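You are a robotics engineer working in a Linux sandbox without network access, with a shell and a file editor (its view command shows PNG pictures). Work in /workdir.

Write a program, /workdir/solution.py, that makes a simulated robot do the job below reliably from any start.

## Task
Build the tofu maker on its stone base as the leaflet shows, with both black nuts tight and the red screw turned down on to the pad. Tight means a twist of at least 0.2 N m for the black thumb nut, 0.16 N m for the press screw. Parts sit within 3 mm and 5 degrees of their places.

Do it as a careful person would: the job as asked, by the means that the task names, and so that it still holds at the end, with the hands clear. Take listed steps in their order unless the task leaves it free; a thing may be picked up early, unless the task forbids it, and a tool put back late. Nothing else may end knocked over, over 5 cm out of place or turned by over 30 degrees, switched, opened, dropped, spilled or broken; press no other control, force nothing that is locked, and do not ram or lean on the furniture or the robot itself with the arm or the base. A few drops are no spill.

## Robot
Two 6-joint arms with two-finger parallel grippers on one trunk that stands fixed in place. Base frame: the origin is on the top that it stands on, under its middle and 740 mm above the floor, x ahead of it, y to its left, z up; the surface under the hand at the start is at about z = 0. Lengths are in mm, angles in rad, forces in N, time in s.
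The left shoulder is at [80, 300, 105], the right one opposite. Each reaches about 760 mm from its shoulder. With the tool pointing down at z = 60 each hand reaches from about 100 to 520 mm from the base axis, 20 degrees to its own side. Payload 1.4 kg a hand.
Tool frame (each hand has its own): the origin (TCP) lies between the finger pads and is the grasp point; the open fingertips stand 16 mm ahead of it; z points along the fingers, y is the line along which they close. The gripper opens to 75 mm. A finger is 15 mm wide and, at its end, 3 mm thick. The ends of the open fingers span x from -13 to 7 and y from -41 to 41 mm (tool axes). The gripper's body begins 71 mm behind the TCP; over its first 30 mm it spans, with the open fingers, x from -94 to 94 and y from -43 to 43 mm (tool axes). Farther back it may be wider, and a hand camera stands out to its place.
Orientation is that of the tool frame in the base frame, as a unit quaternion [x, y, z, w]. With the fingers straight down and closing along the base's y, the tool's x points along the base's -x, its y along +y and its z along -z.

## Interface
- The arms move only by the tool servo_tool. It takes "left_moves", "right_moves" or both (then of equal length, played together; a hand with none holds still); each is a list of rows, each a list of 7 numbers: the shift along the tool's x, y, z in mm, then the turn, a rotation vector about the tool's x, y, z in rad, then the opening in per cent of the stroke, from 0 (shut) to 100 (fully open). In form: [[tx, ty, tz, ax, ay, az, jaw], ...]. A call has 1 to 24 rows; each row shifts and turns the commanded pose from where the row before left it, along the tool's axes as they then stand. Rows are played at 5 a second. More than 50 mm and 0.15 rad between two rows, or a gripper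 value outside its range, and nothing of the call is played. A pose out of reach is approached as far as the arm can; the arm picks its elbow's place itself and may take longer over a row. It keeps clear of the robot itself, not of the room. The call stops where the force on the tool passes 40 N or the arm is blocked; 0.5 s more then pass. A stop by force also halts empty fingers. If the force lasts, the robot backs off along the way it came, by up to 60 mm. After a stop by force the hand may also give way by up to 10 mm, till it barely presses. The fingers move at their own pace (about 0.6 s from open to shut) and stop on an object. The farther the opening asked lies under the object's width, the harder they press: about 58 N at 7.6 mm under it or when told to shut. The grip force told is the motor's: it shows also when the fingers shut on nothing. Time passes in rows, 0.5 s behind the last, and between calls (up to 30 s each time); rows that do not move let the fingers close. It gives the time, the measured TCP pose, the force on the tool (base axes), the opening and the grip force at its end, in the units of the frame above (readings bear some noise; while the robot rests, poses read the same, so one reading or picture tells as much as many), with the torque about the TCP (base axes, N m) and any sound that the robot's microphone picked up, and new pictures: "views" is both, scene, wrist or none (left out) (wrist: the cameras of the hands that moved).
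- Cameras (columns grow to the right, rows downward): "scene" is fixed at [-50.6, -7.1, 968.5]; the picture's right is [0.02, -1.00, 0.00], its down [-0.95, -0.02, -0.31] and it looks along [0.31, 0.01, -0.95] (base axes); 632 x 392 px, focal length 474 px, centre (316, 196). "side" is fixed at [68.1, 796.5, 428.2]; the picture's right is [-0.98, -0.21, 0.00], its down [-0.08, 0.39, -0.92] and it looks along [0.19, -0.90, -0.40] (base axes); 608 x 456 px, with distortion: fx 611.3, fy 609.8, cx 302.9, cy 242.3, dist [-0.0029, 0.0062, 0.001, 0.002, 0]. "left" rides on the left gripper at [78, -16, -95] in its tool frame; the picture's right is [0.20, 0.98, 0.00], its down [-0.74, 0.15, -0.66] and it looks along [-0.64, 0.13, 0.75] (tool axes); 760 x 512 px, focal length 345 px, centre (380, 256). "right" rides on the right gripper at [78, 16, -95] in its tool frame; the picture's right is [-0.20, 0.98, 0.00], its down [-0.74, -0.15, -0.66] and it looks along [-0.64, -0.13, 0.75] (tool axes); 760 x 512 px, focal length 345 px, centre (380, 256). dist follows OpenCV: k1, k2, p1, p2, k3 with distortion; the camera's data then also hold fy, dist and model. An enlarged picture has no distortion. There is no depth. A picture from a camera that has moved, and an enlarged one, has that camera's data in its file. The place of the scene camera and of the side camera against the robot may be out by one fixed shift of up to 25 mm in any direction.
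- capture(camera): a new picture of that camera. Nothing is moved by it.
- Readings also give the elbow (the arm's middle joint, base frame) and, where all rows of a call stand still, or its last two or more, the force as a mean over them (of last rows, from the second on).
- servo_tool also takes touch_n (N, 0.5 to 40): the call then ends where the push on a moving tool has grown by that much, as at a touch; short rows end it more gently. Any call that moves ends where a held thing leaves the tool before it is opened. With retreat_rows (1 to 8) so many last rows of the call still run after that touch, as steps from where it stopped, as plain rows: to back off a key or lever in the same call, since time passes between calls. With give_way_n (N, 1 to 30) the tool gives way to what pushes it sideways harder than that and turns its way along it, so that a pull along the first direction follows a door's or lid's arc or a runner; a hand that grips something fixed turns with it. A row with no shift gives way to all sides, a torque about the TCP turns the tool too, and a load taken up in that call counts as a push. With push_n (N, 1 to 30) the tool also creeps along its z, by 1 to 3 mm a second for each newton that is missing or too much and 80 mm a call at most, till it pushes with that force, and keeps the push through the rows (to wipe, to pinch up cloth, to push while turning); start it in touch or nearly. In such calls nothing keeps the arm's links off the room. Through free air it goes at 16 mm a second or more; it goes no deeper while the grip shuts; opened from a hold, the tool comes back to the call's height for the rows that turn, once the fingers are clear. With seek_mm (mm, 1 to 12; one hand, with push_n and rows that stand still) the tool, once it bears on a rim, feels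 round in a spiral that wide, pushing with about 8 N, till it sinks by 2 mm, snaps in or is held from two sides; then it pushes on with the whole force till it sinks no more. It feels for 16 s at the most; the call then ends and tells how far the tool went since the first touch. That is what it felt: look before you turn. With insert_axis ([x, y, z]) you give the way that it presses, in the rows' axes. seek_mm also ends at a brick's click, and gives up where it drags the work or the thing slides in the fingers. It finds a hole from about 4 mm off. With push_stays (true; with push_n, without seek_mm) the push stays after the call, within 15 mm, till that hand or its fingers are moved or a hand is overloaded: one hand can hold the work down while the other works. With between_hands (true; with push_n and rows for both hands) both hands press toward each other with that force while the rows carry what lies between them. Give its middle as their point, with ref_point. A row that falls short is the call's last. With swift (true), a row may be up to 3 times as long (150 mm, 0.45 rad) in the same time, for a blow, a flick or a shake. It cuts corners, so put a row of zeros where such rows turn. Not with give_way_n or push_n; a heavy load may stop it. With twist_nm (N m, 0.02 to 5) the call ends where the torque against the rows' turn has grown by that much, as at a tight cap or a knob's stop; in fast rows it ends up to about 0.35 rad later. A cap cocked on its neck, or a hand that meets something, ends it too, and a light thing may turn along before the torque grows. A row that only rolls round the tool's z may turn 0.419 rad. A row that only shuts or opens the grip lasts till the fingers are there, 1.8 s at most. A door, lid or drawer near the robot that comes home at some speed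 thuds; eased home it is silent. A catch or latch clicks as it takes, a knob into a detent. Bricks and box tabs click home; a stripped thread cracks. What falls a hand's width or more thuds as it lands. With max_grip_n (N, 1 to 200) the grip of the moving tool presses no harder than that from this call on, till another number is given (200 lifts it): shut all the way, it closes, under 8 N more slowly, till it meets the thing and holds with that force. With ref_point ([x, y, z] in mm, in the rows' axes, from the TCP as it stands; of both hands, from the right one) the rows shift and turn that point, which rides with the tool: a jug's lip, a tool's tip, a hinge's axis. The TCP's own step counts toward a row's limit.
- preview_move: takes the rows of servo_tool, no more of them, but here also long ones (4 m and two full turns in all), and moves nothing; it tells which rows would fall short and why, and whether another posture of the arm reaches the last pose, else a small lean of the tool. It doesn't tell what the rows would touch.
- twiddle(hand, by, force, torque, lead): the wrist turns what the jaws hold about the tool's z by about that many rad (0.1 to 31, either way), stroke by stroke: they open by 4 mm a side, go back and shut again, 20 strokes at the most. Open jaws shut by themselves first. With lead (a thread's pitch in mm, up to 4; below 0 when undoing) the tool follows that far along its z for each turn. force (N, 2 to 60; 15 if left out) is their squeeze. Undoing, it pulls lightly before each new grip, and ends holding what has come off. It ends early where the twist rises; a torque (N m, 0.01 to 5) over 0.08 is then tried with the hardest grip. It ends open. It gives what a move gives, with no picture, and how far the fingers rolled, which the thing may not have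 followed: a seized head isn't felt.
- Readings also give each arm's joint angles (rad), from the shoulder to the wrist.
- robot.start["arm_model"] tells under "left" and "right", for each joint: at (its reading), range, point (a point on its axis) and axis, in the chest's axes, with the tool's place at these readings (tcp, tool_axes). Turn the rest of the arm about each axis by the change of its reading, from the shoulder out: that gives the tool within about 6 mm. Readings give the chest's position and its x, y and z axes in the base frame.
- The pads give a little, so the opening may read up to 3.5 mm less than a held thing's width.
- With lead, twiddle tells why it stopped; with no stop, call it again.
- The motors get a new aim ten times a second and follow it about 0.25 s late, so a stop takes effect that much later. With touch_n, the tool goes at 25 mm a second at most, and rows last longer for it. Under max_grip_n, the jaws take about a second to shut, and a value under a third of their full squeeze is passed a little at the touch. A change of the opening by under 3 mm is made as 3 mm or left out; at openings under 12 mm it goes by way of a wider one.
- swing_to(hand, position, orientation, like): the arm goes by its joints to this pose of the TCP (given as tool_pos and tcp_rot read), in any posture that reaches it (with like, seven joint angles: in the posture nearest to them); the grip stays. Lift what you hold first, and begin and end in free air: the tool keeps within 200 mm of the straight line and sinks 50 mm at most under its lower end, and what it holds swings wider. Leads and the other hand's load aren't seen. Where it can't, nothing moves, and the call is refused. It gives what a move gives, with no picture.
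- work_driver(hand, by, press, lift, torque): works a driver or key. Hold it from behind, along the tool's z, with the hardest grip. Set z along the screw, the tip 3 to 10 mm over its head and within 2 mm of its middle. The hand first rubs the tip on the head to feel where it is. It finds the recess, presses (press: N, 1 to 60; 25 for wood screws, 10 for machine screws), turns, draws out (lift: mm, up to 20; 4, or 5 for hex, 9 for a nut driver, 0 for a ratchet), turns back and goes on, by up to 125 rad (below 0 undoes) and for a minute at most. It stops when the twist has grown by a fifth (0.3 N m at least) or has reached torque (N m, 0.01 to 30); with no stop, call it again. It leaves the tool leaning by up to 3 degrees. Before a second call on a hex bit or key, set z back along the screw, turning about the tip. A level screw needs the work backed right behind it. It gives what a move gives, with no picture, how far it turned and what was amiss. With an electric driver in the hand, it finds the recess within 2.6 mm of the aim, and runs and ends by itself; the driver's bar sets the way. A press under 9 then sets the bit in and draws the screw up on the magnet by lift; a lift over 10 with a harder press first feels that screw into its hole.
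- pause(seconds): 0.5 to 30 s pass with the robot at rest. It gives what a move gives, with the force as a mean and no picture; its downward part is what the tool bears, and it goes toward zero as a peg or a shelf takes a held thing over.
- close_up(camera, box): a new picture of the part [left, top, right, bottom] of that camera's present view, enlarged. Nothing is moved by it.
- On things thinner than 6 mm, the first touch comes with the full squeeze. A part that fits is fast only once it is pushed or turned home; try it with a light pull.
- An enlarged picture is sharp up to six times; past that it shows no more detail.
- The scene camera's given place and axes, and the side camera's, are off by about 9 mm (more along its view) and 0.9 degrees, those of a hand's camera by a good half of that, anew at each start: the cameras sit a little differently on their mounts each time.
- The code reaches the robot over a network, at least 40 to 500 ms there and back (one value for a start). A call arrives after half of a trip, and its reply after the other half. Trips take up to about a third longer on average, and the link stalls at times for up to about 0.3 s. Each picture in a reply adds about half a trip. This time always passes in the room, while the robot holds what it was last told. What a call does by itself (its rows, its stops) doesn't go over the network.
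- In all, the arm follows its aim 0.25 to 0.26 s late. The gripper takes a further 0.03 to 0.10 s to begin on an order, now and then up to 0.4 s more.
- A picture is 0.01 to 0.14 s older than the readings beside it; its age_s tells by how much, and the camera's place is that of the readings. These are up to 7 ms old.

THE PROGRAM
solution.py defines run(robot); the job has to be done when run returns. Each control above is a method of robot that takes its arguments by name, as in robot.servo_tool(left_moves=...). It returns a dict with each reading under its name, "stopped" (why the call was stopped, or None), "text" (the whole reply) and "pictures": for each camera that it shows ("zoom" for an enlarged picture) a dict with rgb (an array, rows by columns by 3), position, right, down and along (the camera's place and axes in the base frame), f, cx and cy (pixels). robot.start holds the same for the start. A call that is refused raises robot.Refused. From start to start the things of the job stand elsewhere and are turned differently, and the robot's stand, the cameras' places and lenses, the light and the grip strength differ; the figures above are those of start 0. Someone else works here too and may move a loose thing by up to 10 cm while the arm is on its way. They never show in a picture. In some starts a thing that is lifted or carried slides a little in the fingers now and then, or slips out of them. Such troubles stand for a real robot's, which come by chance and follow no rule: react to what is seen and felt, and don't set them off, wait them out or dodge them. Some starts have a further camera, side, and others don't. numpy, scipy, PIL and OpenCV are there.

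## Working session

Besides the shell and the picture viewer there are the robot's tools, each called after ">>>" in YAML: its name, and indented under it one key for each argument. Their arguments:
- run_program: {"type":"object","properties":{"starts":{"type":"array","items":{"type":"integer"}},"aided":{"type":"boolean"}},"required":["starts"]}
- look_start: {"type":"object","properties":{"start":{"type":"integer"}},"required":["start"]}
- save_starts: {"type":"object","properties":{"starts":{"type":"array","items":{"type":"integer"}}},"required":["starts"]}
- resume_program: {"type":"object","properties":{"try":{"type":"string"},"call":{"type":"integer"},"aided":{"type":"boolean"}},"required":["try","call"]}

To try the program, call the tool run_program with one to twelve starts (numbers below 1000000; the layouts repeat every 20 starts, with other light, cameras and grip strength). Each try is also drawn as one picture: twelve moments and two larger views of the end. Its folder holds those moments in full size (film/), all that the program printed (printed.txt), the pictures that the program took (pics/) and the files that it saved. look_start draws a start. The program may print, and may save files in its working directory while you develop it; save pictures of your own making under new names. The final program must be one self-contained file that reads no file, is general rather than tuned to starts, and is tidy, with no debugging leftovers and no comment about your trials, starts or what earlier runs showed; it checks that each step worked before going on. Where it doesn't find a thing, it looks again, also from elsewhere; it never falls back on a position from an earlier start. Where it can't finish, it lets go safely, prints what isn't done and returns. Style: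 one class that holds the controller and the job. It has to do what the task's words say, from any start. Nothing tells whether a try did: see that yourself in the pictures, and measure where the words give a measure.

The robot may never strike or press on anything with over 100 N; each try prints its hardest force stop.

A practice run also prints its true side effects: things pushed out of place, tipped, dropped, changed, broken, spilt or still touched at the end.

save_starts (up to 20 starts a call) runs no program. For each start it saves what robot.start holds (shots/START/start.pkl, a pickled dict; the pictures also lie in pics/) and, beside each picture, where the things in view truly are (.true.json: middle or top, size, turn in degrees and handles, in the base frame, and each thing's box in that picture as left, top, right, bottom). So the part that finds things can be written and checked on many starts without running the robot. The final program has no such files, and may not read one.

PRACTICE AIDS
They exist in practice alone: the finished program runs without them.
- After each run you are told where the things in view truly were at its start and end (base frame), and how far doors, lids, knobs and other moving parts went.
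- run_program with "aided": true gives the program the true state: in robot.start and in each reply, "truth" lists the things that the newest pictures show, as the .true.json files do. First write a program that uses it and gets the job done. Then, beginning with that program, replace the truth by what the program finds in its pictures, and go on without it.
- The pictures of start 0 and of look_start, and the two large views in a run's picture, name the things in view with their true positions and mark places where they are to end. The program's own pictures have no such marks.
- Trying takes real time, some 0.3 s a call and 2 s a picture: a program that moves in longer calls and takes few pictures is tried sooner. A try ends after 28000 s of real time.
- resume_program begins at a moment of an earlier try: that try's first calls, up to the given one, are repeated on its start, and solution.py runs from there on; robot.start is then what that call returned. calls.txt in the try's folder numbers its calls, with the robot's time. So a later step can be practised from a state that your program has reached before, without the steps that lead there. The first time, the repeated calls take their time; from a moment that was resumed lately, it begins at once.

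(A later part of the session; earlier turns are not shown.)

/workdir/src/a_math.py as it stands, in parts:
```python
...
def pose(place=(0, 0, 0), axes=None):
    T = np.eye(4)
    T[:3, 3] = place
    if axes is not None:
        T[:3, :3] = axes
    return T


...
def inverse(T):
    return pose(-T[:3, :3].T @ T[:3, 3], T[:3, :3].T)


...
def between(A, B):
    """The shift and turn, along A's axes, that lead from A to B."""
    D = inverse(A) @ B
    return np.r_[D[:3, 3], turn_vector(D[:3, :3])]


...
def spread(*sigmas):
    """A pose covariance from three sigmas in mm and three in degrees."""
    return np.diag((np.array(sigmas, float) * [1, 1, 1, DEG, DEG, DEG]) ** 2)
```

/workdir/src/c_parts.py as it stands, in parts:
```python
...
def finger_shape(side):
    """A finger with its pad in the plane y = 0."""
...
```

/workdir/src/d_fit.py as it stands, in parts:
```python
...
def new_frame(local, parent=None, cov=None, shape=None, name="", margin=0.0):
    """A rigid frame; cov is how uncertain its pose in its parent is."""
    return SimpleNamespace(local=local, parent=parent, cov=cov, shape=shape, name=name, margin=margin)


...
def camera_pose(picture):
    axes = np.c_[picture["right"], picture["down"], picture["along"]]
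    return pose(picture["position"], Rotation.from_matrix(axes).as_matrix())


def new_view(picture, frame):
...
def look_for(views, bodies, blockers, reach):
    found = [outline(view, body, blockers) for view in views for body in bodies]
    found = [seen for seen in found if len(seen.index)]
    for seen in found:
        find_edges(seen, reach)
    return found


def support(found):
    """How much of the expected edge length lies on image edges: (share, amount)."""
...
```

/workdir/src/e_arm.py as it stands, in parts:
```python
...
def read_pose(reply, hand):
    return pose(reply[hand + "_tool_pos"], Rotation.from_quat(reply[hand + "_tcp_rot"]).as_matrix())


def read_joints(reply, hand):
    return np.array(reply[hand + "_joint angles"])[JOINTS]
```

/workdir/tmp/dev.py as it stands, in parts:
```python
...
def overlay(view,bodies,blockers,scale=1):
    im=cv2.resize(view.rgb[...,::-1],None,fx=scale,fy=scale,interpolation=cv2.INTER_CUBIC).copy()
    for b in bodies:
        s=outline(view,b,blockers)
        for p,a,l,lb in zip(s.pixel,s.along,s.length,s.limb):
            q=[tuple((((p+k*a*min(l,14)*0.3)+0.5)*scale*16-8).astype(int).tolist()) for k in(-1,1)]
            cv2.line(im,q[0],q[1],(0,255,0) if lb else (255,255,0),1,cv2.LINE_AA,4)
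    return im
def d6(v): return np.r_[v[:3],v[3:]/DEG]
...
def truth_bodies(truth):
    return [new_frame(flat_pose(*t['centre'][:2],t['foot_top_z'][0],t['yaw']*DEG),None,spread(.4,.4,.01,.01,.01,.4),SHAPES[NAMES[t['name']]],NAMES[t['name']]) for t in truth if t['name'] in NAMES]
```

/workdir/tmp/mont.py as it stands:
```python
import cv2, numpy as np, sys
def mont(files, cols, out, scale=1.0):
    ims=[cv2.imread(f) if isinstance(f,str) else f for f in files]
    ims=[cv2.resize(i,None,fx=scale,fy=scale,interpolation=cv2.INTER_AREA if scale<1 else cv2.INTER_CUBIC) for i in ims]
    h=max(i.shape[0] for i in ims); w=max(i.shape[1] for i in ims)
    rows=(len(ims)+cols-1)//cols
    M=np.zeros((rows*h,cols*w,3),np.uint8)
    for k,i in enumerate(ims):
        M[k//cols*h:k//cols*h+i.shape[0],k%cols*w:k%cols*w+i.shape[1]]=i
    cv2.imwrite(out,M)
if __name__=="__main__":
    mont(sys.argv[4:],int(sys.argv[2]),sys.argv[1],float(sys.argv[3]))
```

```bash
cd /workdir && cat tmp/dev.py tmp/base0.py solution.py | head -300; cat tmp/fing1.py
```

```text
import pickle,sys,glob,json,time
for _f in ('a_math','b_shape','c_parts','d_fit','e_arm'): exec(open(f'/workdir/src/{_f}.py').read())
np.set_printoptions(precision=2,suppress=True,linewidth=170)
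from mont import mont
def overlay(view,bodies,blockers,scale=1):
    im=cv2.resize(view.rgb[...,::-1],None,fx=scale,fy=scale,interpolation=cv2.INTER_CUBIC).copy()
    for b in bodies:
        s=outline(view,b,blockers)
        for p,a,l,lb in zip(s.pixel,s.along,s.length,s.limb):
            q=[tuple((((p+k*a*min(l,14)*0.3)+0.5)*scale*16-8).astype(int).tolist()) for k in(-1,1)]
            cv2.line(im,q[0],q[1],(0,255,0) if lb else (255,255,0),1,cv2.LINE_AA,4)
    return im
def d6(v): return np.r_[v[:3],v[3:]/DEG]
NAMES={'tofu maker base':'base','drain plate':'plate','long mould wall':'long wall','short mould wall':'short wall','pressing board':'board','pressure pad':'pad','cross beam':'beam','black thumb nut':'nut','press screw':'screw','drying rack':'rack','screw stand':'stand'}
def truth_bodies(truth):
    return [new_frame(flat_pose(*t['centre'][:2],t['foot_top_z'][0],t['yaw']*DEG),None,spread(.4,.4,.01,.01,.01,.4),SHAPES[NAMES[t['name']]],NAMES[t['name']]) for t in truth if t['name'] in NAMES]
import numpy as np, pickle, os, sys
from scipy.spatial.transform import Rotation as Ro
np.set_printoptions(precision=2,suppress=True,linewidth=170)
def rot(v): return Ro.from_rotvec(v).as_matrix()
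def pose(R=np.eye(3),p=(0,0,0)):
    T=np.eye(4);T[:3,:3]=R;T[:3,3]=p;return T
def down(p,yaw=0,pitch=0):
    R=rot([0,0,np.radians(yaw)])@rot([0,-np.radians(pitch),0])@np.diag([-1.,1,-1])
    return pose(R,p)
def rd(r,h): return pose(Ro.from_quat(r[h+'_tcp_rot']).as_matrix(),r[h+'_tool_pos'])
def diff(A,B): return np.r_[A[:3,3]-B[:3,3],np.degrees(Ro.from_matrix(A[:3,:3]@B[:3,:3].T).as_rotvec())]
class X:
    def __init__(s,robot):
        s.r=robot; s.last=robot.start; s.cmd={h:rd(robot.start,h) for h in('left','right')}; s.jaw={'left':100,'right':100}; s.log=[('start',robot.start)]
    def rows(s,h,T,step=30,ang=0.12):
        A=s.cmd[h]; w=Ro.from_matrix(A[:3,:3].T@T[:3,:3]).as_rotvec(); d=T[:3,3]-A[:3,3]
        n=int(max(1,np.ceil(np.linalg.norm(d)/step),np.ceil(np.linalg.norm(w)/ang)))
        out=[]
        for i in range(n):
            R=A[:3,:3]@rot(w*i/n)
            out.append([*map(float,R.T@d/n),*map(float,w/n),s.jaw[h]])
        return out
    def go(s,h,T,step=30,**k):
        rows=s.rows(h,T,step)
        for i in range(0,len(rows),24):
            s.last=s.r.servo_tool(**{h+'_moves':rows[i:i+24]},**k)
        s.cmd[h]=T.copy()
        print(f"{s.last['t']:.1f}",h,'cmd',T[:3,3],'err',diff(rd(s.last,h),T),'F',s.last[h+'_wrist_force'],s.last['stopped'])
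        s.log.append(('go',s.last))
        return s.last
    def cap(s,c,box=None):
        r=s.r.capture(camera=c) if box is None else s.r.close_up(camera=c,box=[float(b) for b in box])
        s.log.append((c,r,s.last)); return r
    def zoom_at(s,c,p,half):
        cam=s.r.start['pictures'][c]; d=np.array(p)-cam['position']; z=d@cam['along']
        u=cam['cx']+cam['f']*(d@cam['right'])/z; v=cam['cy']+cam['f']*(d@cam['down'])/z
        h,w=cam['rgb'].shape[:2]; a=half*cam['f']/z; b=a*h/w
        u=np.clip(u,a,w-a); v=np.clip(v,b,h-b)
        return s.cap(c,[u-a,v-b,u+a,v+b])
    def save(s): pickle.dump(s.log,open('log.pkl','wb'))
import numpy as np, pickle, os, sys
from scipy.spatial.transform import Rotation as Ro
np.set_printoptions(precision=2,suppress=True,linewidth=170)
def rot(v): return Ro.from_rotvec(v).as_matrix()
def pose(R=np.eye(3),p=(0,0,0)):
    T=np.eye(4);T[:3,:3]=R;T[:3,3]=p;return T
def down(p,yaw=0,pitch=0):
    R=rot([0,0,np.radians(yaw)])@rot([0,-np.radians(pitch),0])@np.diag([-1.,1,-1])
    return pose(R,p)
def rd(r,h): return pose(Ro.from_quat(r[h+'_tcp_rot']).as_matrix(),r[h+'_tool_pos'])
def diff(A,B): return np.r_[A[:3,3]-B[:3,3],np.degrees(Ro.from_matrix(A[:3,:3]@B[:3,:3].T).as_rotvec())]
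class X:
    def __init__(s,robot):
        s.r=robot; s.last=robot.start; s.cmd={h:rd(robot.start,h) for h in('left','right')}; s.jaw={'left':100,'right':100}; s.log=[('start',robot.start)]
    def rows(s,h,T,step=30,ang=0.12):
        A=s.cmd[h]; w=Ro.from_matrix(A[:3,:3].T@T[:3,:3]).as_rotvec(); d=T[:3,3]-A[:3,3]
        n=int(max(1,np.ceil(np.linalg.norm(d)/step),np.ceil(np.linalg.norm(w)/ang)))
        out=[]
        for i in range(n):
            R=A[:3,:3]@rot(w*i/n)
            out.append([*map(float,R.T@d/n),*map(float,w/n),s.jaw[h]])
        return out
    def go(s,h,T,step=30,**k):
        rows=s.rows(h,T,step)
        for i in range(0,len(rows),24):
            s.last=s.r.servo_tool(**{h+'_moves':rows[i:i+24]},**k)
        s.cmd[h]=T.copy()
        print(f"{s.last['t']:.1f}",h,'cmd',T[:3,3],'err',diff(rd(s.last,h),T),'F',s.last[h+'_wrist_force'],s.last['stopped'])
        s.log.append(('go',s.last))
        return s.last
    def cap(s,c,box=None):
        r=s.r.capture(camera=c) if box is None else s.r.close_up(camera=c,box=[float(b) for b in box])
        s.log.append((c,r,s.last)); return r
    def zoom_at(s,c,p,half):
        cam=s.r.start['pictures'][c]; d=np.array(p)-cam['position']; z=d@cam['along']
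        u=cam['cx']+cam['f']*(d@cam['right'])/z; v=cam['cy']+cam['f']*(d@cam['down'])/z
        h,w=cam['rgb'].shape[:2]; a=half*cam['f']/z; b=a*h/w
        u=np.clip(u,a,w-a); v=np.clip(v,b,h-b)
        return s.cap(c,[u-a,v-b,u+a,v+b])
    def save(s): pickle.dump(s.log,open('log.pkl','wb'))
def run(robot):
    sys.path.insert(0,'/workdir/tmp'); import kin
    K=kin.Kin(robot.start,'left')
    x=X(robot); rng=np.random.default_rng(1)
    x.go('left',down((400,310,160),0,5))
    x.go('left',down((390,310,230),0,25))
    x.go('right',down((380,-300,200),0,20))
    x.go('right',down((250,-450,200),-40,20))
    x.go('left',down((250,450,230),30,25))
    for p in ((339,141,30),(339,220,30),(339,60,30),(300,-60,0),(180,100,0),(460,130,0)): x.zoom_at('scene',p,130)
    x.go('left',down((250,250,230),-30,25))
    def ok(T):
        A=x.cmd['left']; w=Ro.from_matrix(A[:3,:3].T@T[:3,:3]).as_rotvec()
        for s in np.linspace(0,1,6):
            M=pose(A[:3,:3]@rot(w*s),A[:3,3]*(1-s)+T[:3,3]*s)
            q,e=K.ik(M)
            if e>.1 or (np.abs(q-K.rng.T)<0.06).any(): return False
        return True
    n=0
    while n<36:
        hd=rng.uniform(-110,40); ln=rng.uniform(10,35); d=np.array([np.cos(np.radians(hd)),np.sin(np.radians(hd)),0])
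        p=np.array([338,140,rng.uniform(195,240)])-d*rng.uniform(40,130)+rng.normal(0,20,3)*[1,1,0]
        T=down(p,hd,ln)
        if not ok(T): continue
        x.go('left',T); x.cap('left'); n+=1
    x.go('left',down((250,140,210),-20,22))
    x.go('left',down((200,140,160),0,10)); x.cap('left')
    for z in (130,100,80):
        for hd,ln in ((0,0),(0,20),(-30,10),(20,10)):
            x.go('left',down((180,120,z),hd,ln)); x.cap('left')
    x.go('left',down((220,140,140),0,5)); x.go('left',down((300,140,140),0,5)); x.cap('left')
    T=x.cmd['left'].copy()
    for ax in (1,0,2):
        for sg in (1,-1,-1,1):
            for i in range(3):
                T=T.copy(); T[ax,3]+=sg*2.0; x.go('left',T); x.cap('left')
    x.save()
from dev import *
F0=dict(xf0=6.5,t0=3,xf1=7.5,t1=6,z1=0,xf2=11,t2=27,z2=-46,xf3=12,t3=32,xi3=12,yi3=2.5,xb0=-7,xb1=-47,yb1=3,zt=16,yi0=0)
def finger(F,side):
    d=SimpleNamespace(**F);s=new_shape();m=np.array([1,side,1.])
    def ln(a,b,fa,fb):
        a,b=np.array(a)*m,np.array(b)*m;t=unit(b-a);fa,fb=(unit(np.array(f)*m-t*(np.array(f)*m@t)) for f in(fa,fb));add_line(s,a,b,fa,fb)
    FI0,FI1=(d.xf0,d.yi0,d.zt),(d.xi3,d.yi3,-60)
    FO=[(d.xf0,d.t0,d.zt),(d.xf1,d.t1,d.z1),(d.xf2,d.t2,d.z2),(d.xf3,d.t3,-60)]
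    BI0,BI1=(d.xb0,d.yi0,d.zt),(d.xb1,d.yb1,-30)
    ln(FI0,FI1,X,-Y)
    for a,b in zip(FO,FO[1:]): ln(a,b,X,Y)
    ln(FI0,FO[0],X,Z); ln(FI0,BI0,-Y,Z); ln(BI0,BI1,-Y,(-1,0,1))
    return finished(s)
def rd(r,h): return pose(r[h+'_tool_pos'],Rotation.from_quat(r[h+'_tcp_rot']).as_matrix())
if __name__=='__main__':
  G=[]
  for f in sorted(glob.glob('/workdir/shots/*/start.pkl'))[:26]:
    s=pickle.load(open(f,'rb'))
    for h in('left','right'): G.append((inverse(rd(s,h))@camera_pose(s['pictures'][h]),[(s['pictures'][h],s[h+'_opening'])]))
  for run in ('007_start8','006_start0','006_start4'):
    L=pickle.load(open(f'/workdir/runs/{run}/log.pkl','rb'))
    for h in('left','right'):
        E=[e for e in L if e[0]==h and h in e[1]['pictures']]
        if h=='left' or run[2]=='7':G.append((inverse(rd(L[0][1],h))@camera_pose(L[0][1]['pictures'][h]),[(e[1]['pictures'][h],e[2][h+'_opening']) for e in E]))
  F=dict(F0);keys=[k for k in F if k not in('zt','yi0')]
  Q=[]
  for M,ps in G:
    cam=new_frame(M,None,spread(3,3,3,.4,.4,.4));Q.append((cam,M,[(new_view(p,cam),o) for p,o in ps]))
  for play in (14,12,10,8,6,5,4,3,3,2,2,1,1,.5,.5):
    S={k:finger(F,k) for k in(1,-1)};Sd=[{k:finger({**F,q:F[q]+1e-3},k) for k in(1,-1)} for q in keys]
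    n=len(keys)+6*len(Q);o=len(keys);W=np.zeros((n,n));home=np.zeros(n);W[:o,:o]=np.eye(o)/(.05 if play>9 else 3)**2;home[:o]=[F0[k]-F[k] for k in keys];RR=[];FF=[]
    for cam,M,vs in Q:
        for v,op in vs:
            for k in(1,-1):
                b=new_frame(pose((0,k*op/2,0)),shape=S[k])
                for s in look_for([v],[b],[],int(2.5*play)+3):
                    s.weight=s.weight*s.limb
                    R=np.zeros((len(s.index),n));R[:,o:o+6]=sensitivity(s,[cam])
                    for j in range(len(keys)):
                        if len(Sd[j][k].point)!=len(S[k].point):continue
                        s2=outline(v,new_frame(b.local,shape=Sd[j][k]),[]);m=np.searchsorted(s2.index,s.index).clip(0,len(s2.index)-1)
                        R[:,j]=dot(s2.pixel[m]-s.pixel,s.normal)*1e3*(s2.index[m]==s.index)
                    RR.append(R);FF.append(s)
        W[o:o+6,o:o+6]=np.linalg.inv(cam.cov);home[o:o+6]=between(cam.local,M);o+=6
    rows=np.vstack(RR); offset,strength,sigma,weight=(np.concatenate([getattr(s,k) for s in FF]) for k in("offset","strength","sigma","weight"))
    step=np.zeros(n)
    for sh in(1,1,.8,.7):
        width=np.hypot(sigma+.2,play*sh)[:,None]; odds=strength*np.exp(-.5*((offset-(rows@step)[:,None])/width)**2);tot=odds.sum(1)+1e-9
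        tr=.15*weight*tot/(tot+.1)/(sigma**2+(.25*play)**2);H=rows.T@(rows*tr[:,None])+W
        step=np.linalg.solve(H,rows.T@(tr*dot(odds,offset)/tot)+W@home)
    for j,k in enumerate(keys):F[k]+=step[j]
    for i,(cam,M,vs) in enumerate(Q):cam.local=nudged(cam.local,step[len(keys)+6*i:][:6])
  sd=np.sqrt(np.diag(np.linalg.inv(H)));print(' '.join(f'{k}={F[k]:.2f}({sd[j]:.2f})' for j,k in enumerate(keys)),support(FF))
  E=np.array([np.r_[c.local[:3,3]-M[:3,3],d6(between(M,c.local))[3:]] for c,M,_ in Q]);print(E.mean(0),E.std(0),np.abs(E).max(0))
  print(np.mean([M for c,M,_ in Q if M[1,3]<0],0).round(4).tolist())
  ims=[]
  for i,j in((0,0),(3,0),(8,0),(-4,2),(-4,4),(-3,4)):
    v,op=Q[i][2][j];ims.append(overlay(v,[new_frame(pose((0,k*op/2,0)),shape=finger(F,k)) for k in(1,-1)],[],2)[340:900,300:1220])
  mont(ims,2,'a.png')
```

```bash
cd /workdir && cat tmp/mont.py && ls runs/008_start1 && ls shots/1/pics && python3 -c "
import json
t=json.load(open('shots/1/pics/000_scene.true.json'))
print(type(t)); 
for x in (t if isinstance(t,list) else t.get('things',t)): print(x)
" | cut -c1-330; python3 -c "
import pickle
s=pickle.load(open('/workdir/shots/1/start.pkl','rb'))
print(s.keys()); print(s['arm_model']['left']); print(s['text'])
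L=pickle.load(open('/workdir/runs/008_start1/log.pkl','rb'))
print(L[20][0], L[20][1].keys()); print(L[20][1]['text'])
print(L[21][0], L[21][1].keys()); print(L[21][1]['text'])
"
```

```text
import cv2, numpy as np, sys
def mont(files, cols, out, scale=1.0):
    ims=[cv2.imread(f) if isinstance(f,str) else f for f in files]
    ims=[cv2.resize(i,None,fx=scale,fy=scale,interpolation=cv2.INTER_AREA if scale<1 else cv2.INTER_CUBIC) for i in ims]
    h=max(i.shape[0] for i in ims); w=max(i.shape[1] for i in ims)
    rows=(len(ims)+cols-1)//cols
    M=np.zeros((rows*h,cols*w,3),np.uint8)
    for k,i in enumerate(ims):
        M[k//cols*h:k//cols*h+i.shape[0],k%cols*w:k%cols*w+i.shape[1]]=i
    cv2.imwrite(out,M)
if __name__=="__main__":
    mont(sys.argv[4:],int(sys.argv[2]),sys.argv[1],float(sys.argv[3]))
calls.txt
film
film.png
log.pkl
pics
printed.txt
solution.py
000_left.json
000_left.png
000_left.true.json
000_right.json
000_right.png
000_right.true.json
000_scene.json
000_scene.png
000_scene.true.json
000_side.json
000_side.png
000_side.true.json
<class 'dict'>
{'name': 'tofu maker base', 'centre': [331.0, 126.0, 88.0], 'size': [250.0, 130.0, 176.0], 'yaw': -90.0, 'tilt': 0, 'foot_top_z': [0.0, 176.0], 'box': [217, 114, 367, 229]}
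{'name': 'drain plate', 'centre': [260.0, -80.0, 6.0], 'size': [108.0, 60.0, 12.0], 'yaw': -102.0, 'tilt': 0, 'foot_top_z': [0.0, 12.0], 'box': [347, 220, 414, 280]}
{'name': 'long mould wall', 'centre': [324.0, -277.0, 40.0], 'size': [170.0, 12.0, 60.0], 'yaw': -2.0, 'tilt': 0, 'foot_top_z': [10.0, 70.0], 'box': [476, 209, 526, 304]}
{'name': 'short mould wall', 'centre': [327.0, -189.0, 40.0], 'size': [120.0, 12.0, 60.0], 'yaw': -2.0, 'tilt': 0, 'foot_top_z': [10.0, 70.0], 'box': [435, 201, 473, 271]}
{'name': 'long mould wall', 'centre': [323.0, -321.0, 40.0], 'size': [170.0, 12.0, 60.0], 'yaw': -2.0, 'tilt': 0, 'foot_top_z': [10.0, 70.0], 'box': [499, 219, 549, 315]}
{'name': 'short mould wall', 'centre': [325.0, -233.0, 40.0], 'size': [120.0, 12.0, 60.0], 'yaw': -2.0, 'tilt': 0, 'foot_top_z': [10.0, 70.0], 'box': [458, 211, 497, 281]}
{'name': 'pressing board', 'centre': [185.0, 210.0, 20.0], 'size': [148.0, 59.0, 40.0], 'yaw': -74.0, 'tilt': 0, 'foot_top_z': [0.0, 40.0], 'box': [175, 206, 259, 245]}
{'name': 'pressure pad', 'centre': [181.0, -17.0, 8.0], 'size': [28.0, 28.0, 16.0], 'yaw': -82.0, 'tilt': 0, 'foot_top_z': [0.0, 16.0], 'box': [324, 268, 340, 284]}
{'name': 'cross beam', 'centre': [449.0, 133.0, 10.0], 'size': [246.0, 30.0, 20.0], 'yaw': -89.0, 'tilt': 0, 'foot_top_z': [0.0, 20.0], 'box': [253, 87, 376, 149]}
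{'name': 'black thumb nut', 'centre': [405.0, -52.0, 8.0], 'size': [26.0, 26.0, 16.0], 'yaw': -109.0, 'tilt': 0, 'foot_top_z': [0.0, 16.0], 'box': [388, 166, 402, 181]}
{'name': 'black thumb nut', 'centre': [456.0, -91.0, 8.0], 'size': [26.0, 26.0, 16.0], 'yaw': -97.0, 'tilt': 0, 'foot_top_z': [0.0, 16.0], 'box': [416, 150, 431, 165]}
{'name': 'press screw', 'centre': [365.0, 339.0, 41.0], 'size': [44.0, 39.0, 70.0], 'yaw': -98.0, 'tilt': 0, 'foot_top_z': [6.0, 76.0], 'box': [182, 94, 205, 116]}
{'name': 'screw stand', 'centre': [365.0, 339.0, 16.0], 'size': [50.0, 50.0, 32.0], 'yaw': -98.0, 'tilt': 0, 'foot_top_z': [0.0, 32.0], 'box': [179, 102, 218, 134]}
{'name': 'drying rack', 'centre': [325.0, -255.0, 10.0], 'size': [60.0, 168.0, 20.0], 'yaw': -2.0, 'tilt': 0, 'foot_top_z': [0.0, 20.0], 'box': [433, 222, 520, 284]}
{'name': 'green leaf glass', 'centre': [305.0, 460.0, 38.0], 'size': [52.0, 52.0, 76.0], 'yaw': -90.0, 'tilt': 0, 'foot_top_z': [0.0, 76.0]}
{'name': 'amber tea flask', 'centre': [210.0, 460.0, 33.0], 'size': [56.0, 56.0, 66.0], 'yaw': -90.0, 'tilt': 0, 'foot_top_z': [0.0, 66.0]}
dict_keys(['stopped', 'text', 't', 'left_tool_pos', 'left_tcp_rot', 'left_wrist_force', 'left_ft_torque', 'left_opening', 'left_grip_force', 'left_joint angles', 'left_elbow', 'right_tool_pos', 'right_tcp_rot', 'right_wrist_force', 'right_ft_torque', 'right_opening', 'right_grip_force', 'right_joint angles', 'right_elbow', 'chest position', 'chest axes', 'pictures', 'arm_model'])
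{'at': [0.00855, 0.44314, 0.0, 1.35734, 1.36188, 1.56242, 0.00977], 'range': [[-2.58309, 3.01942], [-1.53589, 2.05949], [0.0, 0.0], [0.03491, 3.05433], [-1.53589, 1.53589], [0.03491, 3.10669], [-2.05949, 2.05949]], 'point': [[60.0, 300.0, -40.9], [80.0, 299.8, 0.0], [80.0, 299.8, 0.0], [193.2, 298.8, 238.5], [445.4, 296.7, 241.2], [483.4, 296.4, 166.4], [443.1, 296.4, 131.9]], 'axis': [[0.0, 0.0, -1.0], [0.0086, 1.0, 0.0], [0.0, 0.0, 0.0], [0.0086, 1.0, 0.0], [0.0086, 1.0, 0.0], [0.9998, -0.0086, -0.0207], [0.0208, 0.0082, 0.9998]], 'slides': [False, False, False, False, False, False, False], 'tcp': [396.4, 295.3, 1.9], 'tool_axes': [[-0.9998, -0.0012, 0.0208], [-0.0013, 1.0, -0.0082], [-0.0208, -0.0082, -0.9998]]}
t: 0.0
left_tool_pos: [396.3, 295.4, 106.7]
left_tcp_rot: [-0.001, 1.0, -0.004, -0.011]
left_wrist_force: [0.7, -0.6, -0.1]
left_ft_torque: [-0.03, 0.02, 0.02]
left_opening: 74.9
left_grip_force: 0.0
left_joint angles: [0.009, 0.443, 0.0, 1.358, 1.361, 1.562, 0.01]
left_elbow: [193.0, 299.0, 343.8]
right_tool_pos: [398.3, -295.4, 124.8]
right_tcp_rot: [-0.007, 1.0, 0.004, -0.003]
right_wrist_force: [-0.2, 0.2, -0.3]
right_ft_torque: [-0.01, -0.01, -0.02]
right_opening: 74.9
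right_grip_force: 0.0
right_joint angles: [0.01, 0.442, 0.0, 1.286, 1.421, 1.562, -0.003]
right_elbow: [192.9, -298.9, 344.0]
chest position: [-0.0, 0.0, 105.1]
chest axes: [[1.0, 0.0, 0.0], [0.0, 1.0, 0.0], [0.0, 0.0, 1.0]]
left dict_keys(['stopped', 'text', 'taken', 'truth', 'pictures'])
taken
go dict_keys(['stopped', 'text', 't', 'left_tool_pos', 'left_tcp_rot', 'left_wrist_force', 'left_ft_torque', 'left_opening', 'left_grip_force', 'left_joint angles', 'left_elbow', 'right_tool_pos', 'right_tcp_rot', 'right_wrist_force', 'right_ft_torque', 'right_opening', 'right_grip_force', 'right_joint angles', 'right_elbow', "left joints allow a turn about the tool's z of", 'chest position', 'chest axes', 'truth', 'pictures'])
t: 22.1
left_tool_pos: [296.0, 117.7, 229.9]
left_tcp_rot: [-0.107, 0.966, 0.022, 0.233]
left_wrist_force: [-2.2, 2.3, -4.5]
left_ft_torque: [-0.06, 0.0, -0.07]
left_opening: 74.9
left_grip_force: 0.1
left_joint angles: [0.756, 0.012, 0.0, 1.391, 1.454, 1.951, 0.922]
left_elbow: [77.0, 284.0, 369.2]
right_tool_pos: [248.6, -450.7, 199.7]
right_tcp_rot: [0.334, 0.927, -0.061, 0.162]
right_wrist_force: [1.8, -0.7, 1.8]
right_ft_torque: [0.0, 0.03, 0.02]
right_opening: 74.9
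right_grip_force: 0.1
right_joint angles: [-0.67, -0.223, 0.0, 1.719, 1.3, 1.583, 0.021]
right_elbow: [29.9, -276.0, 362.0]
left joints allow a turn about the tool's z of: [3.142, -1.047]
chest position: [-0.0, 0.0, 105.1]
chest axes: [[1.0, 0.0, 0.0], [0.0, 1.0, 0.0], [0.0, 0.0, 1.0]]
```

```bash
cd /workdir/tmp && cat > err0.py <<'EOF'
from dev import *
run=sys.argv[1]
L=pickle.load(open(f'/workdir/runs/{run}/log.pkl','rb'))
S=L[0][1]
truth=json.load(open(f'/workdir/shots/{run.split("start")[1]}/pics/000_scene.true.json'))['things']
bodies=truth_bodies(truth)
for b in bodies:
    if b.name=='screw': b.cov=spread(1,1,1,3,3,3)
E=[e for e in L if e[0]=='left']
M0=inverse(read_pose(S,'left'))@camera_pose(S['pictures']['left'])
mount=new_frame(M0.copy(),None,spread(5,5,5,.4,.4,.4))
def fingers(parent,op):
    return [new_frame(pose((0,k*op/2,0)),parent,shape=FS[k],margin=1) for k in(1,-1)]
FS={k:finger_shape(k) for k in(1,-1)}
vs=[new_view(e[1]['pictures']['left'],mount) for e in E[:36:4]]
t=time.time()
cov=fit(vs,fingers(None,75),[],[mount],(14,10,7,5,3,2,1,.5,.3))
print('mount',d6(between(M0,mount.local)),mount.local[:3,3]-M0[:3,3],d6(np.sqrt(np.diag(cov[0]))),support(look_for(vs,fingers(None,75),[],3)),time.time()-t)
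out=[];ims=[]
tools=[];views=[]
use=[b for b in bodies if b.name not in('rack',)]
for i,e in enumerate(E):
    T=read_pose(e[2],'left')
    tool=new_frame(T@(inverse(out[-1][0])@out[-1][1] if out else np.eye(4)),None,spread(6,6,6,2,2,2))
    v=new_view(e[1]['pictures']['left'],new_frame(mount.local,tool))
    bl=bodies+fingers(tool,75)
    best=None
    for sl in ((25,18,12,8,5,3,2,1,.4),(8,5,3,2,1,.4)):
        tool.local=T@(inverse(out[-1][0])@out[-1][1] if out else np.eye(4))
        cov=fit([v],use,bl,[tool],sl)
        sp=support(look_for([v],use,bl,3))
        if best is None or sp[0]>best[0][0]: best=(sp,tool.local,cov)
    sp,tool.local,cov=best
    print(i,T[:3,3],d6(gap(T,tool.local)),np.round(sp,2),d6(np.sqrt(np.diag(cov[0]))))
    out.append((T,tool.local.copy(),read_joints(e[2],'left'),sp[0],cov[0]))
    if i%9==0: ims.append(overlay(v,use+bl[-2:],bl))
pickle.dump((out,mount.local),open(f'{run}.pkl','wb'))
mont(ims[:6],2,'a.png')
EOF
python3 err0.py 008_start1 | cut -c1-170
```

```text
mount [-3.08  5.03 15.11 -0.06 -0.16 -0.21] [-14.06  -0.23   8.08] [0.41 0.16 0.1  0.09 0.18 0.05] (np.float64(0.7786182818999248), np.float64(574.6202920421445)) 0.20256
0 [252.6 216.9 201.8] [-1.35 -1.01  1.15  0.87 -1.09 -0.72] [  0.78 712.82] [0.14 0.12 0.1  0.02 0.04 0.02]
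1 [277.7 208.6 194.3] [ 0.43 -1.21  1.55  0.69 -1.27 -0.62] [  0.75 598.39] [0.13 0.13 0.13 0.03 0.04 0.02]
2 [289.  204.4 200.3] [-0.13 -2.87  0.99  0.58 -1.15 -0.82] [  0.76 500.65] [0.12 0.12 0.15 0.03 0.03 0.02]
3 [310.7 182.3 217.5] [ 0.32 -1.77  1.59  0.5  -1.35 -0.95] [  0.78 455.58] [0.22 0.22 0.25 0.05 0.04 0.03]
4 [296.  117.7 229.9] [-1.22 -2.08  0.94  0.64 -0.45 -0.81] [  0.79 397.72] [0.14 0.15 0.14 0.04 0.04 0.02]
5 [281.9 156.6 207.3] [-1.9  -2.43  1.16  0.8  -0.72 -1.03] [  0.79 473.11] [0.13 0.12 0.09 0.03 0.04 0.02]
6 [348.7 159.8 194.7] [ 0.12 -2.91  1.4   0.55 -1.22 -1.05] [  0.78 450.24] [0.18 0.17 0.18 0.05 0.04 0.03]
7 [306.2 197.  225.2] [-0.89 -2.47  1.26  0.65 -1.2  -1.01] [  0.78 539.63] [0.13 0.15 0.2  0.03 0.03 0.02]
8 [308.2 247.9 207.8] [-0.18 -1.51  1.22  0.64 -1.   -0.91] [  0.75 477.53] [0.16 0.11 0.19 0.03 0.04 0.02]
9 [319.9 178.5 225.3] [ 0.62 -0.88  1.57  0.56 -1.4  -0.69] [  0.77 422.76] [0.25 0.21 0.24 0.04 0.05 0.03]
10 [212.2 220.8 234.6] [-0.48 -2.12  1.65  0.57 -1.13 -0.73] [  0.76 685.96] [0.18 0.17 0.13 0.03 0.04 0.02]
11 [236.2 112.1 227.9] [-1.79 -2.91  0.05  0.89 -0.66 -0.81] [  0.82 502.02] [0.2  0.16 0.13 0.04 0.05 0.02]
12 [228.5 114.4 202.6] [-2.09 -3.59 -0.26  0.78 -0.84 -1.07] [  0.78 476.46] [0.2  0.18 0.16 0.04 0.05 0.03]
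13 [381.5 223.1 194.6] [-0.21 -1.49  2.6   0.54 -1.44 -0.87] [  0.79 396.2 ] [0.15 0.11 0.21 0.03 0.03 0.03]
14 [275.8 204.1 205.9] [ 0.03 -2.06  1.04  0.63 -1.01 -0.92] [  0.75 636.55] [0.13 0.13 0.1  0.03 0.04 0.02]
15 [207.3 157.9 202.2] [-1.27 -2.08  0.56  0.71 -0.82 -0.88] [  0.76 521.49] [0.21 0.17 0.13 0.03 0.05 0.02]
16 [282.1 117.1 200.4] [-0.9  -2.59  0.34  0.71 -0.77 -1.04] [  0.79 534.91] [0.12 0.12 0.11 0.03 0.04 0.02]
17 [246.5 175.6 238.5] [-0.92 -2.45  0.95  0.85 -1.27 -0.92] [  0.79 642.59] [0.17 0.19 0.17 0.03 0.04 0.02]
18 [279.6 158.9 212.5] [-0.64 -2.83  0.81  0.39 -0.75 -1.08] [  0.77 495.18] [0.13 0.13 0.11 0.03 0.04 0.02]
19 [289.5 180.  210.3] [-0.56 -1.66  1.07  0.88 -1.07 -0.91] [  0.8  645.54] [0.13 0.14 0.16 0.03 0.03 0.02]
20 [223.5 162.8 198.8] [-1.03 -1.72  0.66  0.65 -0.96 -0.89] [  0.78 569.22] [0.18 0.15 0.11 0.03 0.05 0.02]
21 [264.1 141.7 195.7] [-0.41 -2.2   0.58  0.6  -0.88 -1.1 ] [  0.8  532.46] [0.13 0.13 0.12 0.03 0.04 0.02]
22 [314.1 171.4 198.9] [ 0.03 -2.11  0.66  0.72 -1.16 -0.96] [  0.78 500.36] [0.12 0.17 0.21 0.04 0.04 0.02]
23 [252.4 202.9 216.8] [-0.42 -1.93  1.16  0.57 -1.06 -0.89] [  0.77 710.82] [0.16 0.14 0.11 0.03 0.04 0.02]
24 [304.  210.5 221.2] [-0.25 -2.15  1.41  0.66 -1.1  -0.99] [  0.75 557.5 ] [0.14 0.14 0.18 0.03 0.03 0.02]
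25 [280.6 135.3 197.1] [ 0.49 -2.23 -0.02  0.51 -0.86 -1.02] [  0.78 638.19] [0.1  0.13 0.08 0.03 0.03 0.01]
26 [296.5 190.9 208. ] [-0.71 -1.87  1.91  0.82 -0.95 -0.96] [  0.78 448.55] [0.13 0.1  0.12 0.03 0.04 0.02]
27 [252.  154.1 200.9] [-1.3  -2.24  0.84  0.69 -0.63 -0.84] [  0.81 505.66] [0.14 0.13 0.1  0.03 0.04 0.02]
28 [277.7 174.9 217.8] [-0.71 -2.16  1.45  0.65 -0.96 -1.16] [  0.81 675.35] [0.13 0.13 0.11 0.03 0.04 0.02]
29 [267.9 151.1 204.3] [-0.24 -2.01  0.5   0.66 -0.97 -1.04] [  0.8 729.5] [0.12 0.15 0.1  0.03 0.03 0.01]
30 [278.3 170.5 214.9] [ 0.07 -3.    0.92  0.75 -1.25 -1.04] [  0.76 549.05] [0.11 0.14 0.13 0.03 0.03 0.02]
31 [258.4 257.8 231.3] [-0.29 -0.58  1.82  0.3  -1.33 -0.66] [  0.77 541.22] [0.2  0.16 0.22 0.03 0.04 0.02]
32 [255.2 164.6 199.6] [-0.35 -1.55  0.76  0.46 -0.95 -0.95] [  0.78 606.98] [0.14 0.13 0.1  0.03 0.04 0.02]
33 [277.4 204.3 210.5] [-0.68 -1.87  1.42  0.74 -1.22 -0.96] [  0.77 617.42] [0.15 0.15 0.17 0.03 0.04 0.02]
34 [294.  206.8 234.8] [-0.19 -2.41  1.45  0.47 -1.22 -0.93] [  0.75 526.87] [0.15 0.16 0.19 0.03 0.04 0.02]
35 [242.8 151.6 197.1] [-0.49 -1.73  0.74  0.65 -0.71 -0.79] [  0.81 554.89] [0.16 0.14 0.12 0.03 0.05 0.02]
36 [203.9 139.  163.1] [ 0.9  -1.2  -0.42  0.46 -0.79 -0.93] [  0.73 469.47] [0.12 0.18 0.14 0.04 0.04 0.02]
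37 [181.8 120.3 132.9] [ 1.6  -1.19 -1.75  0.61 -0.98 -0.85] [  0.75 467.95] [0.09 0.2  0.12 0.05 0.04 0.03]
38 [181.  118.4 130.5] [-0.24 -1.17 -0.86  0.66 -0.67 -0.95] [  0.72 459.53] [0.09 0.17 0.12 0.04 0.04 0.02]
39 [178.8 121.  127.4] [ 0.25 -2.06 -0.78  0.6  -1.19 -1.05] [  0.72 483.88] [0.09 0.1  0.12 0.03 0.04 0.02]
40 [177.5 119.  128.4] [-0.44 -1.75 -1.25  0.31 -0.81 -1.18] [  0.73 521.84] [0.09 0.15 0.12 0.03 0.04 0.02]
41 [180.3 119.8 103.3] [ 0.98 -1.15 -1.67  0.44 -1.04 -1.08] [  0.74 442.73] [0.07 0.17 0.1  0.05 0.03 0.03]
42 [179.8 119.6 100. ] [ 0.34 -0.97 -0.91  0.82 -0.65 -0.78] [  0.72 405.94] [0.08 0.16 0.1  0.04 0.03 0.03]
43 [178.7 121.   99. ] [ 0.97 -1.36 -1.35  0.52 -0.99 -0.99] [  0.71 421.68] [0.08 0.09 0.11 0.03 0.04 0.02]
44 [178.  119.3  98.3] [-0.57 -1.52 -1.04  0.4  -0.75 -1.25] [  0.69 430.53] [0.08 0.14 0.12 0.04 0.04 0.03]
45 [179.  121.6  80.8] [ 0.96 -0.65 -1.68  0.35 -1.04 -1.17] [  0.74 407.75] [0.06 0.15 0.09 0.04 0.03 0.03]
46 [180.7 120.1  80.7] [ 0.38 -0.62 -0.81  0.86 -0.8  -0.79] [  0.75 377.86] [0.07 0.15 0.11 0.05 0.03 0.03]
47 [178.8 121.1  79.2] [ 0.78 -1.31 -0.97  0.58 -1.06 -1.09] [  0.7  380.17] [0.08 0.09 0.1  0.03 0.03 0.02]
48 [178.1 118.4  78.8] [-0.19 -1.16 -0.76  0.24 -0.62 -1.07] [  0.7  369.79] [0.08 0.16 0.12 0.04 0.04 0.04]
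49 [295.5 143.2 137.4] [ 0.32 -1.32  0.33  0.59 -0.85 -1.05] [  0.75 467.23] [0.08 0.12 0.1  0.03 0.04 0.02]
50 [297.9 143.8 138.9] [ 0.11 -1.66  0.26  0.44 -0.7  -1.01] [  0.75 470.06] [0.08 0.12 0.1  0.03 0.04 0.02]
51 [299.  144.4 139.4] [ 0.27 -1.29  0.4   0.49 -0.72 -1.04] [  0.76 470.88] [0.08 0.12 0.1  0.03 0.04 0.02]
52 [299.8 146.4 139.5] [ 0.51 -1.46  0.34  0.42 -0.7  -1.03] [  0.76 471.84] [0.08 0.12 0.1  0.03 0.04 0.02]
53 [299.5 146.  139.6] [ 0.72 -1.    0.32  0.42 -0.68 -0.91] [  0.75 467.89] [0.08 0.12 0.1  0.03 0.04 0.02]
54 [300.7 145.8 141.2] [ 0.27 -1.23  0.44  0.46 -0.71 -1.02] [  0.75 470.84] [0.08 0.12 0.1  0.03 0.04 0.02]
55 [300.5 144.4 141. ] [ 0.96 -0.14  0.32  0.46 -0.78 -0.8 ] [  0.75 470.05] [0.08 0.12 0.1  0.03 0.04 0.02]
56 [300.2 142.4 139.7] [ 1.07 -0.05  0.39  0.43 -0.8  -0.75] [  0.75 467.71] [0.08 0.12 0.1  0.03 0.04 0.02]
57 [300.6 140.7 140.3] [ 1.08 -0.47  0.53  0.46 -0.69 -0.78] [  0.75 470.68] [0.08 0.12 0.1  0.03 0.04 0.02]
58 [300.1 137.6 140.8] [ 1.34 -0.41 -0.08  0.56 -0.63 -0.72] [  0.75 468.4 ] [0.07 0.12 0.1  0.03 0.04 0.02]
59 [300.3 138.  140.4] [ 1.   -0.75  0.34  0.47 -0.71 -0.85] [  0.76 469.96] [0.07 0.12 0.1  0.03 0.04 0.02]
60 [300.9 138.5 140.6] [ 0.42 -1.25  0.17  0.47 -0.71 -0.97] [  0.75 467.6 ] [0.07 0.12 0.1  0.03 0.04 0.02]
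61 [301.5 139.7 140.5] [ 0.21 -1.63  0.29  0.49 -0.7  -1.05] [  0.75 470.39] [0.07 0.12 0.1  0.03 0.04 0.02]
62 [302.2 140.4 140.5] [-0.03 -1.61  0.32  0.51 -0.8  -1.02] [  0.75 468.45] [0.08 0.12 0.1  0.03 0.04 0.02]
63 [302.8 142.  140.4] [ 0.29 -1.69  0.38  0.42 -0.79 -1.01] [  0.75 470.61] [0.07 0.11 0.1  0.03 0.04 0.02]
64 [304.3 141.3 140. ] [ 0.29 -1.62  0.43  0.45 -0.77 -1.03] [  0.75 467.45] [0.08 0.11 0.1  0.03 0.04 0.02]
65 [304.3 141.3 140.1] [ 0.32 -1.61  0.36  0.44 -0.78 -1.03] [  0.75 467.66] [0.08 0.11 0.1  0.03 0.04 0.02]
66 [303.7 140.4 140.2] [ 0.9  -0.71  0.23  0.44 -0.65 -0.91] [  0.75 468.7 ] [0.08 0.11 0.1  0.03 0.04 0.02]
67 [302.7 140.9 139. ] [ 0.78 -0.54  0.13  0.48 -0.7  -0.81] [  0.75 466.77] [0.08 0.11 0.1  0.03 0.04 0.02]
68 [300.6 141.8 138.2] [ 1.31 -0.56  0.16  0.59 -0.74 -0.69] [  0.75 468.52] [0.08 0.12 0.1  0.03 0.04 0.02]
69 [299.1 142.4 138.2] [ 1.11 -0.27  0.04  0.6  -0.71 -0.77] [  0.75 467.15] [0.08 0.12 0.1  0.03 0.04 0.02]
70 [296.3 142.3 139. ] [ 1.36 -0.29  0.04  0.41 -0.7  -0.78] [  0.75 469.41] [0.08 0.12 0.1  0.03 0.04 0.02]
71 [296.4 142.3 138.9] [ 1.21 -0.34  0.15  0.52 -0.7  -0.78] [  0.75 468.53] [0.08 0.12 0.1  0.03 0.04 0.02]
72 [296.7 142.7 138.9] [ 0.93 -0.78  0.19  0.51 -0.71 -0.78] [  0.75 467.97] [0.08 0.12 0.1  0.03 0.04 0.02]
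73 [298.2 142.5 140. ] [ 0.46 -1.2   0.34  0.48 -0.75 -1.  ] [  0.75 471.97] [0.08 0.12 0.09 0.03 0.04 0.02]
74 [299.1 141.8 142.3] [ 0.6  -1.11  0.53  0.4  -0.8  -0.88] [  0.75 469.34] [0.08 0.12 0.1  0.03 0.04 0.02]
75 [300.1 141.8 144.7] [ 0.27 -1.49  0.3   0.44 -0.71 -1.  ] [  0.75 472.57] [0.08 0.12 0.1  0.03 0.04 0.02]
76 [299.3 141.8 145. ] [ 0.53 -1.18  0.16  0.51 -0.7  -1.  ] [  0.75 470.24] [0.08 0.12 0.1  0.03 0.04 0.03]
77 [299.5 142.  145. ] [ 0.36 -1.38  0.19  0.5  -0.71 -0.99] [  0.75 473.12] [0.08 0.12 0.1  0.03 0.04 0.02]
78 [299.5 141.8 144.9] [ 0.39 -1.19  0.28  0.5  -0.71 -0.99] [  0.75 472.02] [0.08 0.12 0.1  0.03 0.04 0.02]
79 [299.2 141.7 143. ] [ 0.53 -1.    0.36  0.43 -0.75 -1.  ] [  0.75 471.02] [0.08 0.12 0.1  0.03 0.04 0.02]
80 [299.3 141.8 141.3] [ 0.46 -1.12  0.52  0.44 -0.73 -0.99] [  0.75 467.26] [0.08 0.12 0.1  0.03 0.04 0.02]
81 [299.3 141.7 139.9] [ 0.44 -1.03  0.25  0.45 -0.71 -0.88] [  0.76 474.39] [0.08 0.12 0.09 0.03 0.04 0.02]
82 [299.9 141.4 137.5] [ 0.47 -1.09  0.51  0.49 -0.71 -0.99] [  0.75 467.72] [0.08 0.12 0.09 0.03 0.04 0.02]
83 [300.  141.6 137.6] [ 0.38 -1.27  0.39  0.49 -0.7  -0.98] [  0.75 467.16] [0.08 0.12 0.1  0.03 0.04 0.02]
84 [299.9 141.9 137.7] [ 0.3  -1.4   0.34  0.41 -0.77 -1.03] [  0.75 469.94] [0.08 0.12 0.1  0.03 0.04 0.02]
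85 [299.9 142.1 138.9] [ 0.35 -1.62  0.19  0.51 -0.79 -1.02] [  0.75 469.21] [0.08 0.12 0.1  0.03 0.04 0.02]
```

```bash
cd /workdir/tmp && python3 err0.py 008_start13 | cut -c1-100 | awk 'NR<=12 || (NR>36 && NR<66)'
```

```text
mount [-3.63  4.13 -0.94 -0.09 -0.07  0.06] [-3.18 -3.04 -3.42] [0.43 0.2  0.12 0.1  0.17 0.06] (np.
0 [251.7 218.2 204. ] [-0.22  0.16  3.65  1.89 -2.79 -3.01] [  0.71 578.  ] [0.17 0.15 0.13 0.03 0.0
1 [277.5 209.1 195. ] [ 1.75 -0.73  3.11  1.34 -2.61 -3.22] [  0.72 641.96] [0.13 0.14 0.15 0.03 0.0
2 [288.  204.4 199.9] [ 2.02 -2.19  2.21  0.73 -2.87 -3.69] [  0.7  466.18] [0.12 0.14 0.16 0.03 0.0
3 [310.5 183.3 217.1] [ 0.88 -2.71  2.94  0.63 -3.79 -3.11] [  0.71 392.34] [0.22 0.21 0.23 0.04 0.0
4 [296.1 118.  230.6] [-2.36 -1.5   3.03  1.44 -1.05 -3.41] [  0.69 358.93] [0.18 0.15 0.15 0.04 0.0
5 [283.3 155.8 208.9] [-2.54 -2.36  3.43  1.81 -1.54 -3.34] [  0.71 421.02] [0.17 0.12 0.1  0.03 0.0
6 [349.4 158.4 196.3] [ 1.13 -4.44  2.7   0.4  -2.93 -3.68] [  0.69 411.32] [0.21 0.15 0.15 0.04 0.0
7 [307.3 198.3 225.6] [ 0.69 -1.95  3.8   1.34 -2.87 -3.39] [  0.74 577.83] [0.14 0.18 0.23 0.04 0.0
8 [307.5 248.5 208.3] [ 2.15 -0.98  2.76  1.39 -2.75 -3.53] [  0.71 473.32] [0.15 0.13 0.22 0.03 0.0
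9 [320.1 177.2 225.3] [ 1.29 -1.16  3.58  1.12 -3.35 -3.07] [  0.74 418.85] [0.27 0.2  0.33 0.04 0.0
10 [212.3 221.3 234.6] [ 0.66 -1.37  3.33  1.2  -2.61 -3.38] [  0.7  648.38] [0.2  0.18 0.13 0.03 0.
35 [242.5 151.9 198.9] [-1.15 -1.45  1.52  1.3  -1.7  -3.4 ] [  0.7  520.37] [0.19 0.17 0.11 0.03 0.
36 [203.6 139.  163.5] [ 0.04 -1.95  1.47  0.57 -1.8  -3.67] [  0.66 400.36] [0.17 0.2  0.18 0.04 0.
37 [182.6 121.7 135. ] [ 0.55 -2.25 -0.16 -0.05 -1.64 -3.89] [  0.66 410.98] [0.11 0.15 0.21 0.04 0.
38 [180.8 119.4 132.3] [-0.92 -2.29  1.53  0.78 -1.33 -3.54] [  0.65 454.19] [0.1  0.13 0.14 0.03 0.
39 [178.8 121.4 129. ] [ 0.39 -3.2   1.41  0.29 -1.97 -4.  ] [  0.65 516.04] [0.08 0.1  0.11 0.02 0.
40 [178.  119.4 129.2] [-2.26 -2.65  1.37  0.16 -1.2  -4.11] [  0.61 374.37] [0.13 0.16 0.21 0.05 0.
41 [180.8 119.4 104.2] [-0.12 -2.14  0.66  0.05 -1.62 -4.09] [  0.65 390.01] [0.09 0.14 0.19 0.04 0.
42 [180.4 119.3 101.5] [-0.98 -2.29  1.97  0.91 -1.28 -3.64] [  0.64 412.08] [0.08 0.12 0.13 0.03 0.
43 [179.2 120.6  99.5] [ 0.51 -2.67  1.24  0.24 -2.08 -3.94] [  0.61 437.27] [0.06 0.1  0.11 0.03 0.
44 [178.6 119.3  98.6] [-2.27 -2.37  1.09  0.21 -1.05 -4.23] [  0.59 335.6 ] [0.11 0.13 0.18 0.04 0.
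45 [178.8 121.8  80.8] [-0.07 -1.86  0.52 -0.06 -1.55 -4.09] [  0.59 330.13] [0.08 0.12 0.17 0.04 0.
46 [180.7 119.6  82. ] [-0.85 -2.26  1.84  0.94 -1.39 -3.59] [  0.64 385.99] [0.07 0.11 0.12 0.03 0.
47 [179.7 121.6  78.8] [ 0.55 -2.64  1.2   0.26 -1.95 -4.06] [  0.62 395.46] [0.05 0.1  0.1  0.03 0.
48 [177.6 119.4  78.3] [-2.03 -2.45  1.45  0.31 -1.23 -3.99] [  0.61 321.5 ] [0.09 0.11 0.17 0.04 0.
49 [297.4 141.3 141.1] [-0.26 -1.45  1.4   0.48 -1.74 -4.  ] [  0.67 462.35] [0.1  0.11 0.1  0.03 0.
50 [298.5 143.1 141.3] [-0.32 -1.59  1.25  0.53 -1.63 -3.96] [  0.66 458.05] [0.1  0.11 0.1  0.03 0.
51 [299.4 144.9 141.4] [-0.21 -1.67  1.15  0.56 -1.63 -3.96] [  0.66 457.16] [0.09 0.1  0.1  0.03 0.
52 [300.2 146.1 141.3] [-0.29 -1.62  1.28  0.59 -1.62 -3.96] [  0.66 454.26] [0.09 0.11 0.1  0.03 0.
53 [300.  145.8 141.3] [-0.06 -1.3   1.28  0.58 -1.62 -3.95] [  0.66 452.7 ] [0.09 0.11 0.1  0.03 0.
54 [299.5 145.  141.2] [ 0.46 -0.55  1.42  0.59 -1.63 -3.95] [  0.66 455.74] [0.09 0.1  0.1  0.03 0.
55 [299.4 144.6 141.2] [ 0.63 -0.33  1.3   0.57 -1.71 -3.84] [  0.67 457.01] [0.09 0.1  0.1  0.03 0.
56 [299.2 142.4 141. ] [ 0.93 -0.26  1.12  0.55 -1.66 -3.83] [  0.67 459.84] [0.09 0.1  0.1  0.03 0.
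57 [299.4 140.5 140.4] [ 0.68 -0.35  1.38  0.54 -1.64 -3.84] [  0.66 462.79] [0.09 0.1  0.1  0.03 0.
58 [300.1 137.9 141.3] [ 0.8  -0.27  1.31  0.5  -1.69 -3.85] [  0.66 469.13] [0.09 0.11 0.1  0.03 0.
59 [300.4 138.4 141.4] [ 0.5  -0.83  1.24  0.62 -1.59 -3.97] [  0.66 467.83] [0.09 0.11 0.1  0.03 0.
60 [300.9 138.9 141.3] [ 0.01 -1.34  1.36  0.5  -1.59 -3.98] [  0.66 468.7 ] [0.09 0.11 0.1  0.03 0.
61 [301.1 139.4 141.3] [-0.2  -1.7   1.34  0.51 -1.58 -4.09] [  0.66 468.11] [0.09 0.11 0.1  0.03 0.
62 [301.8 140.1 141.3] [-0.26 -1.31  1.3   0.54 -1.7  -4.1 ] [  0.66 467.64] [0.09 0.1  0.1  0.03 0.
63 [302.3 141.4 141.2] [-0.29 -1.83  1.39  0.57 -1.7  -4.07] [  0.66 468.32] [0.09 0.1  0.1  0.03 0.
```

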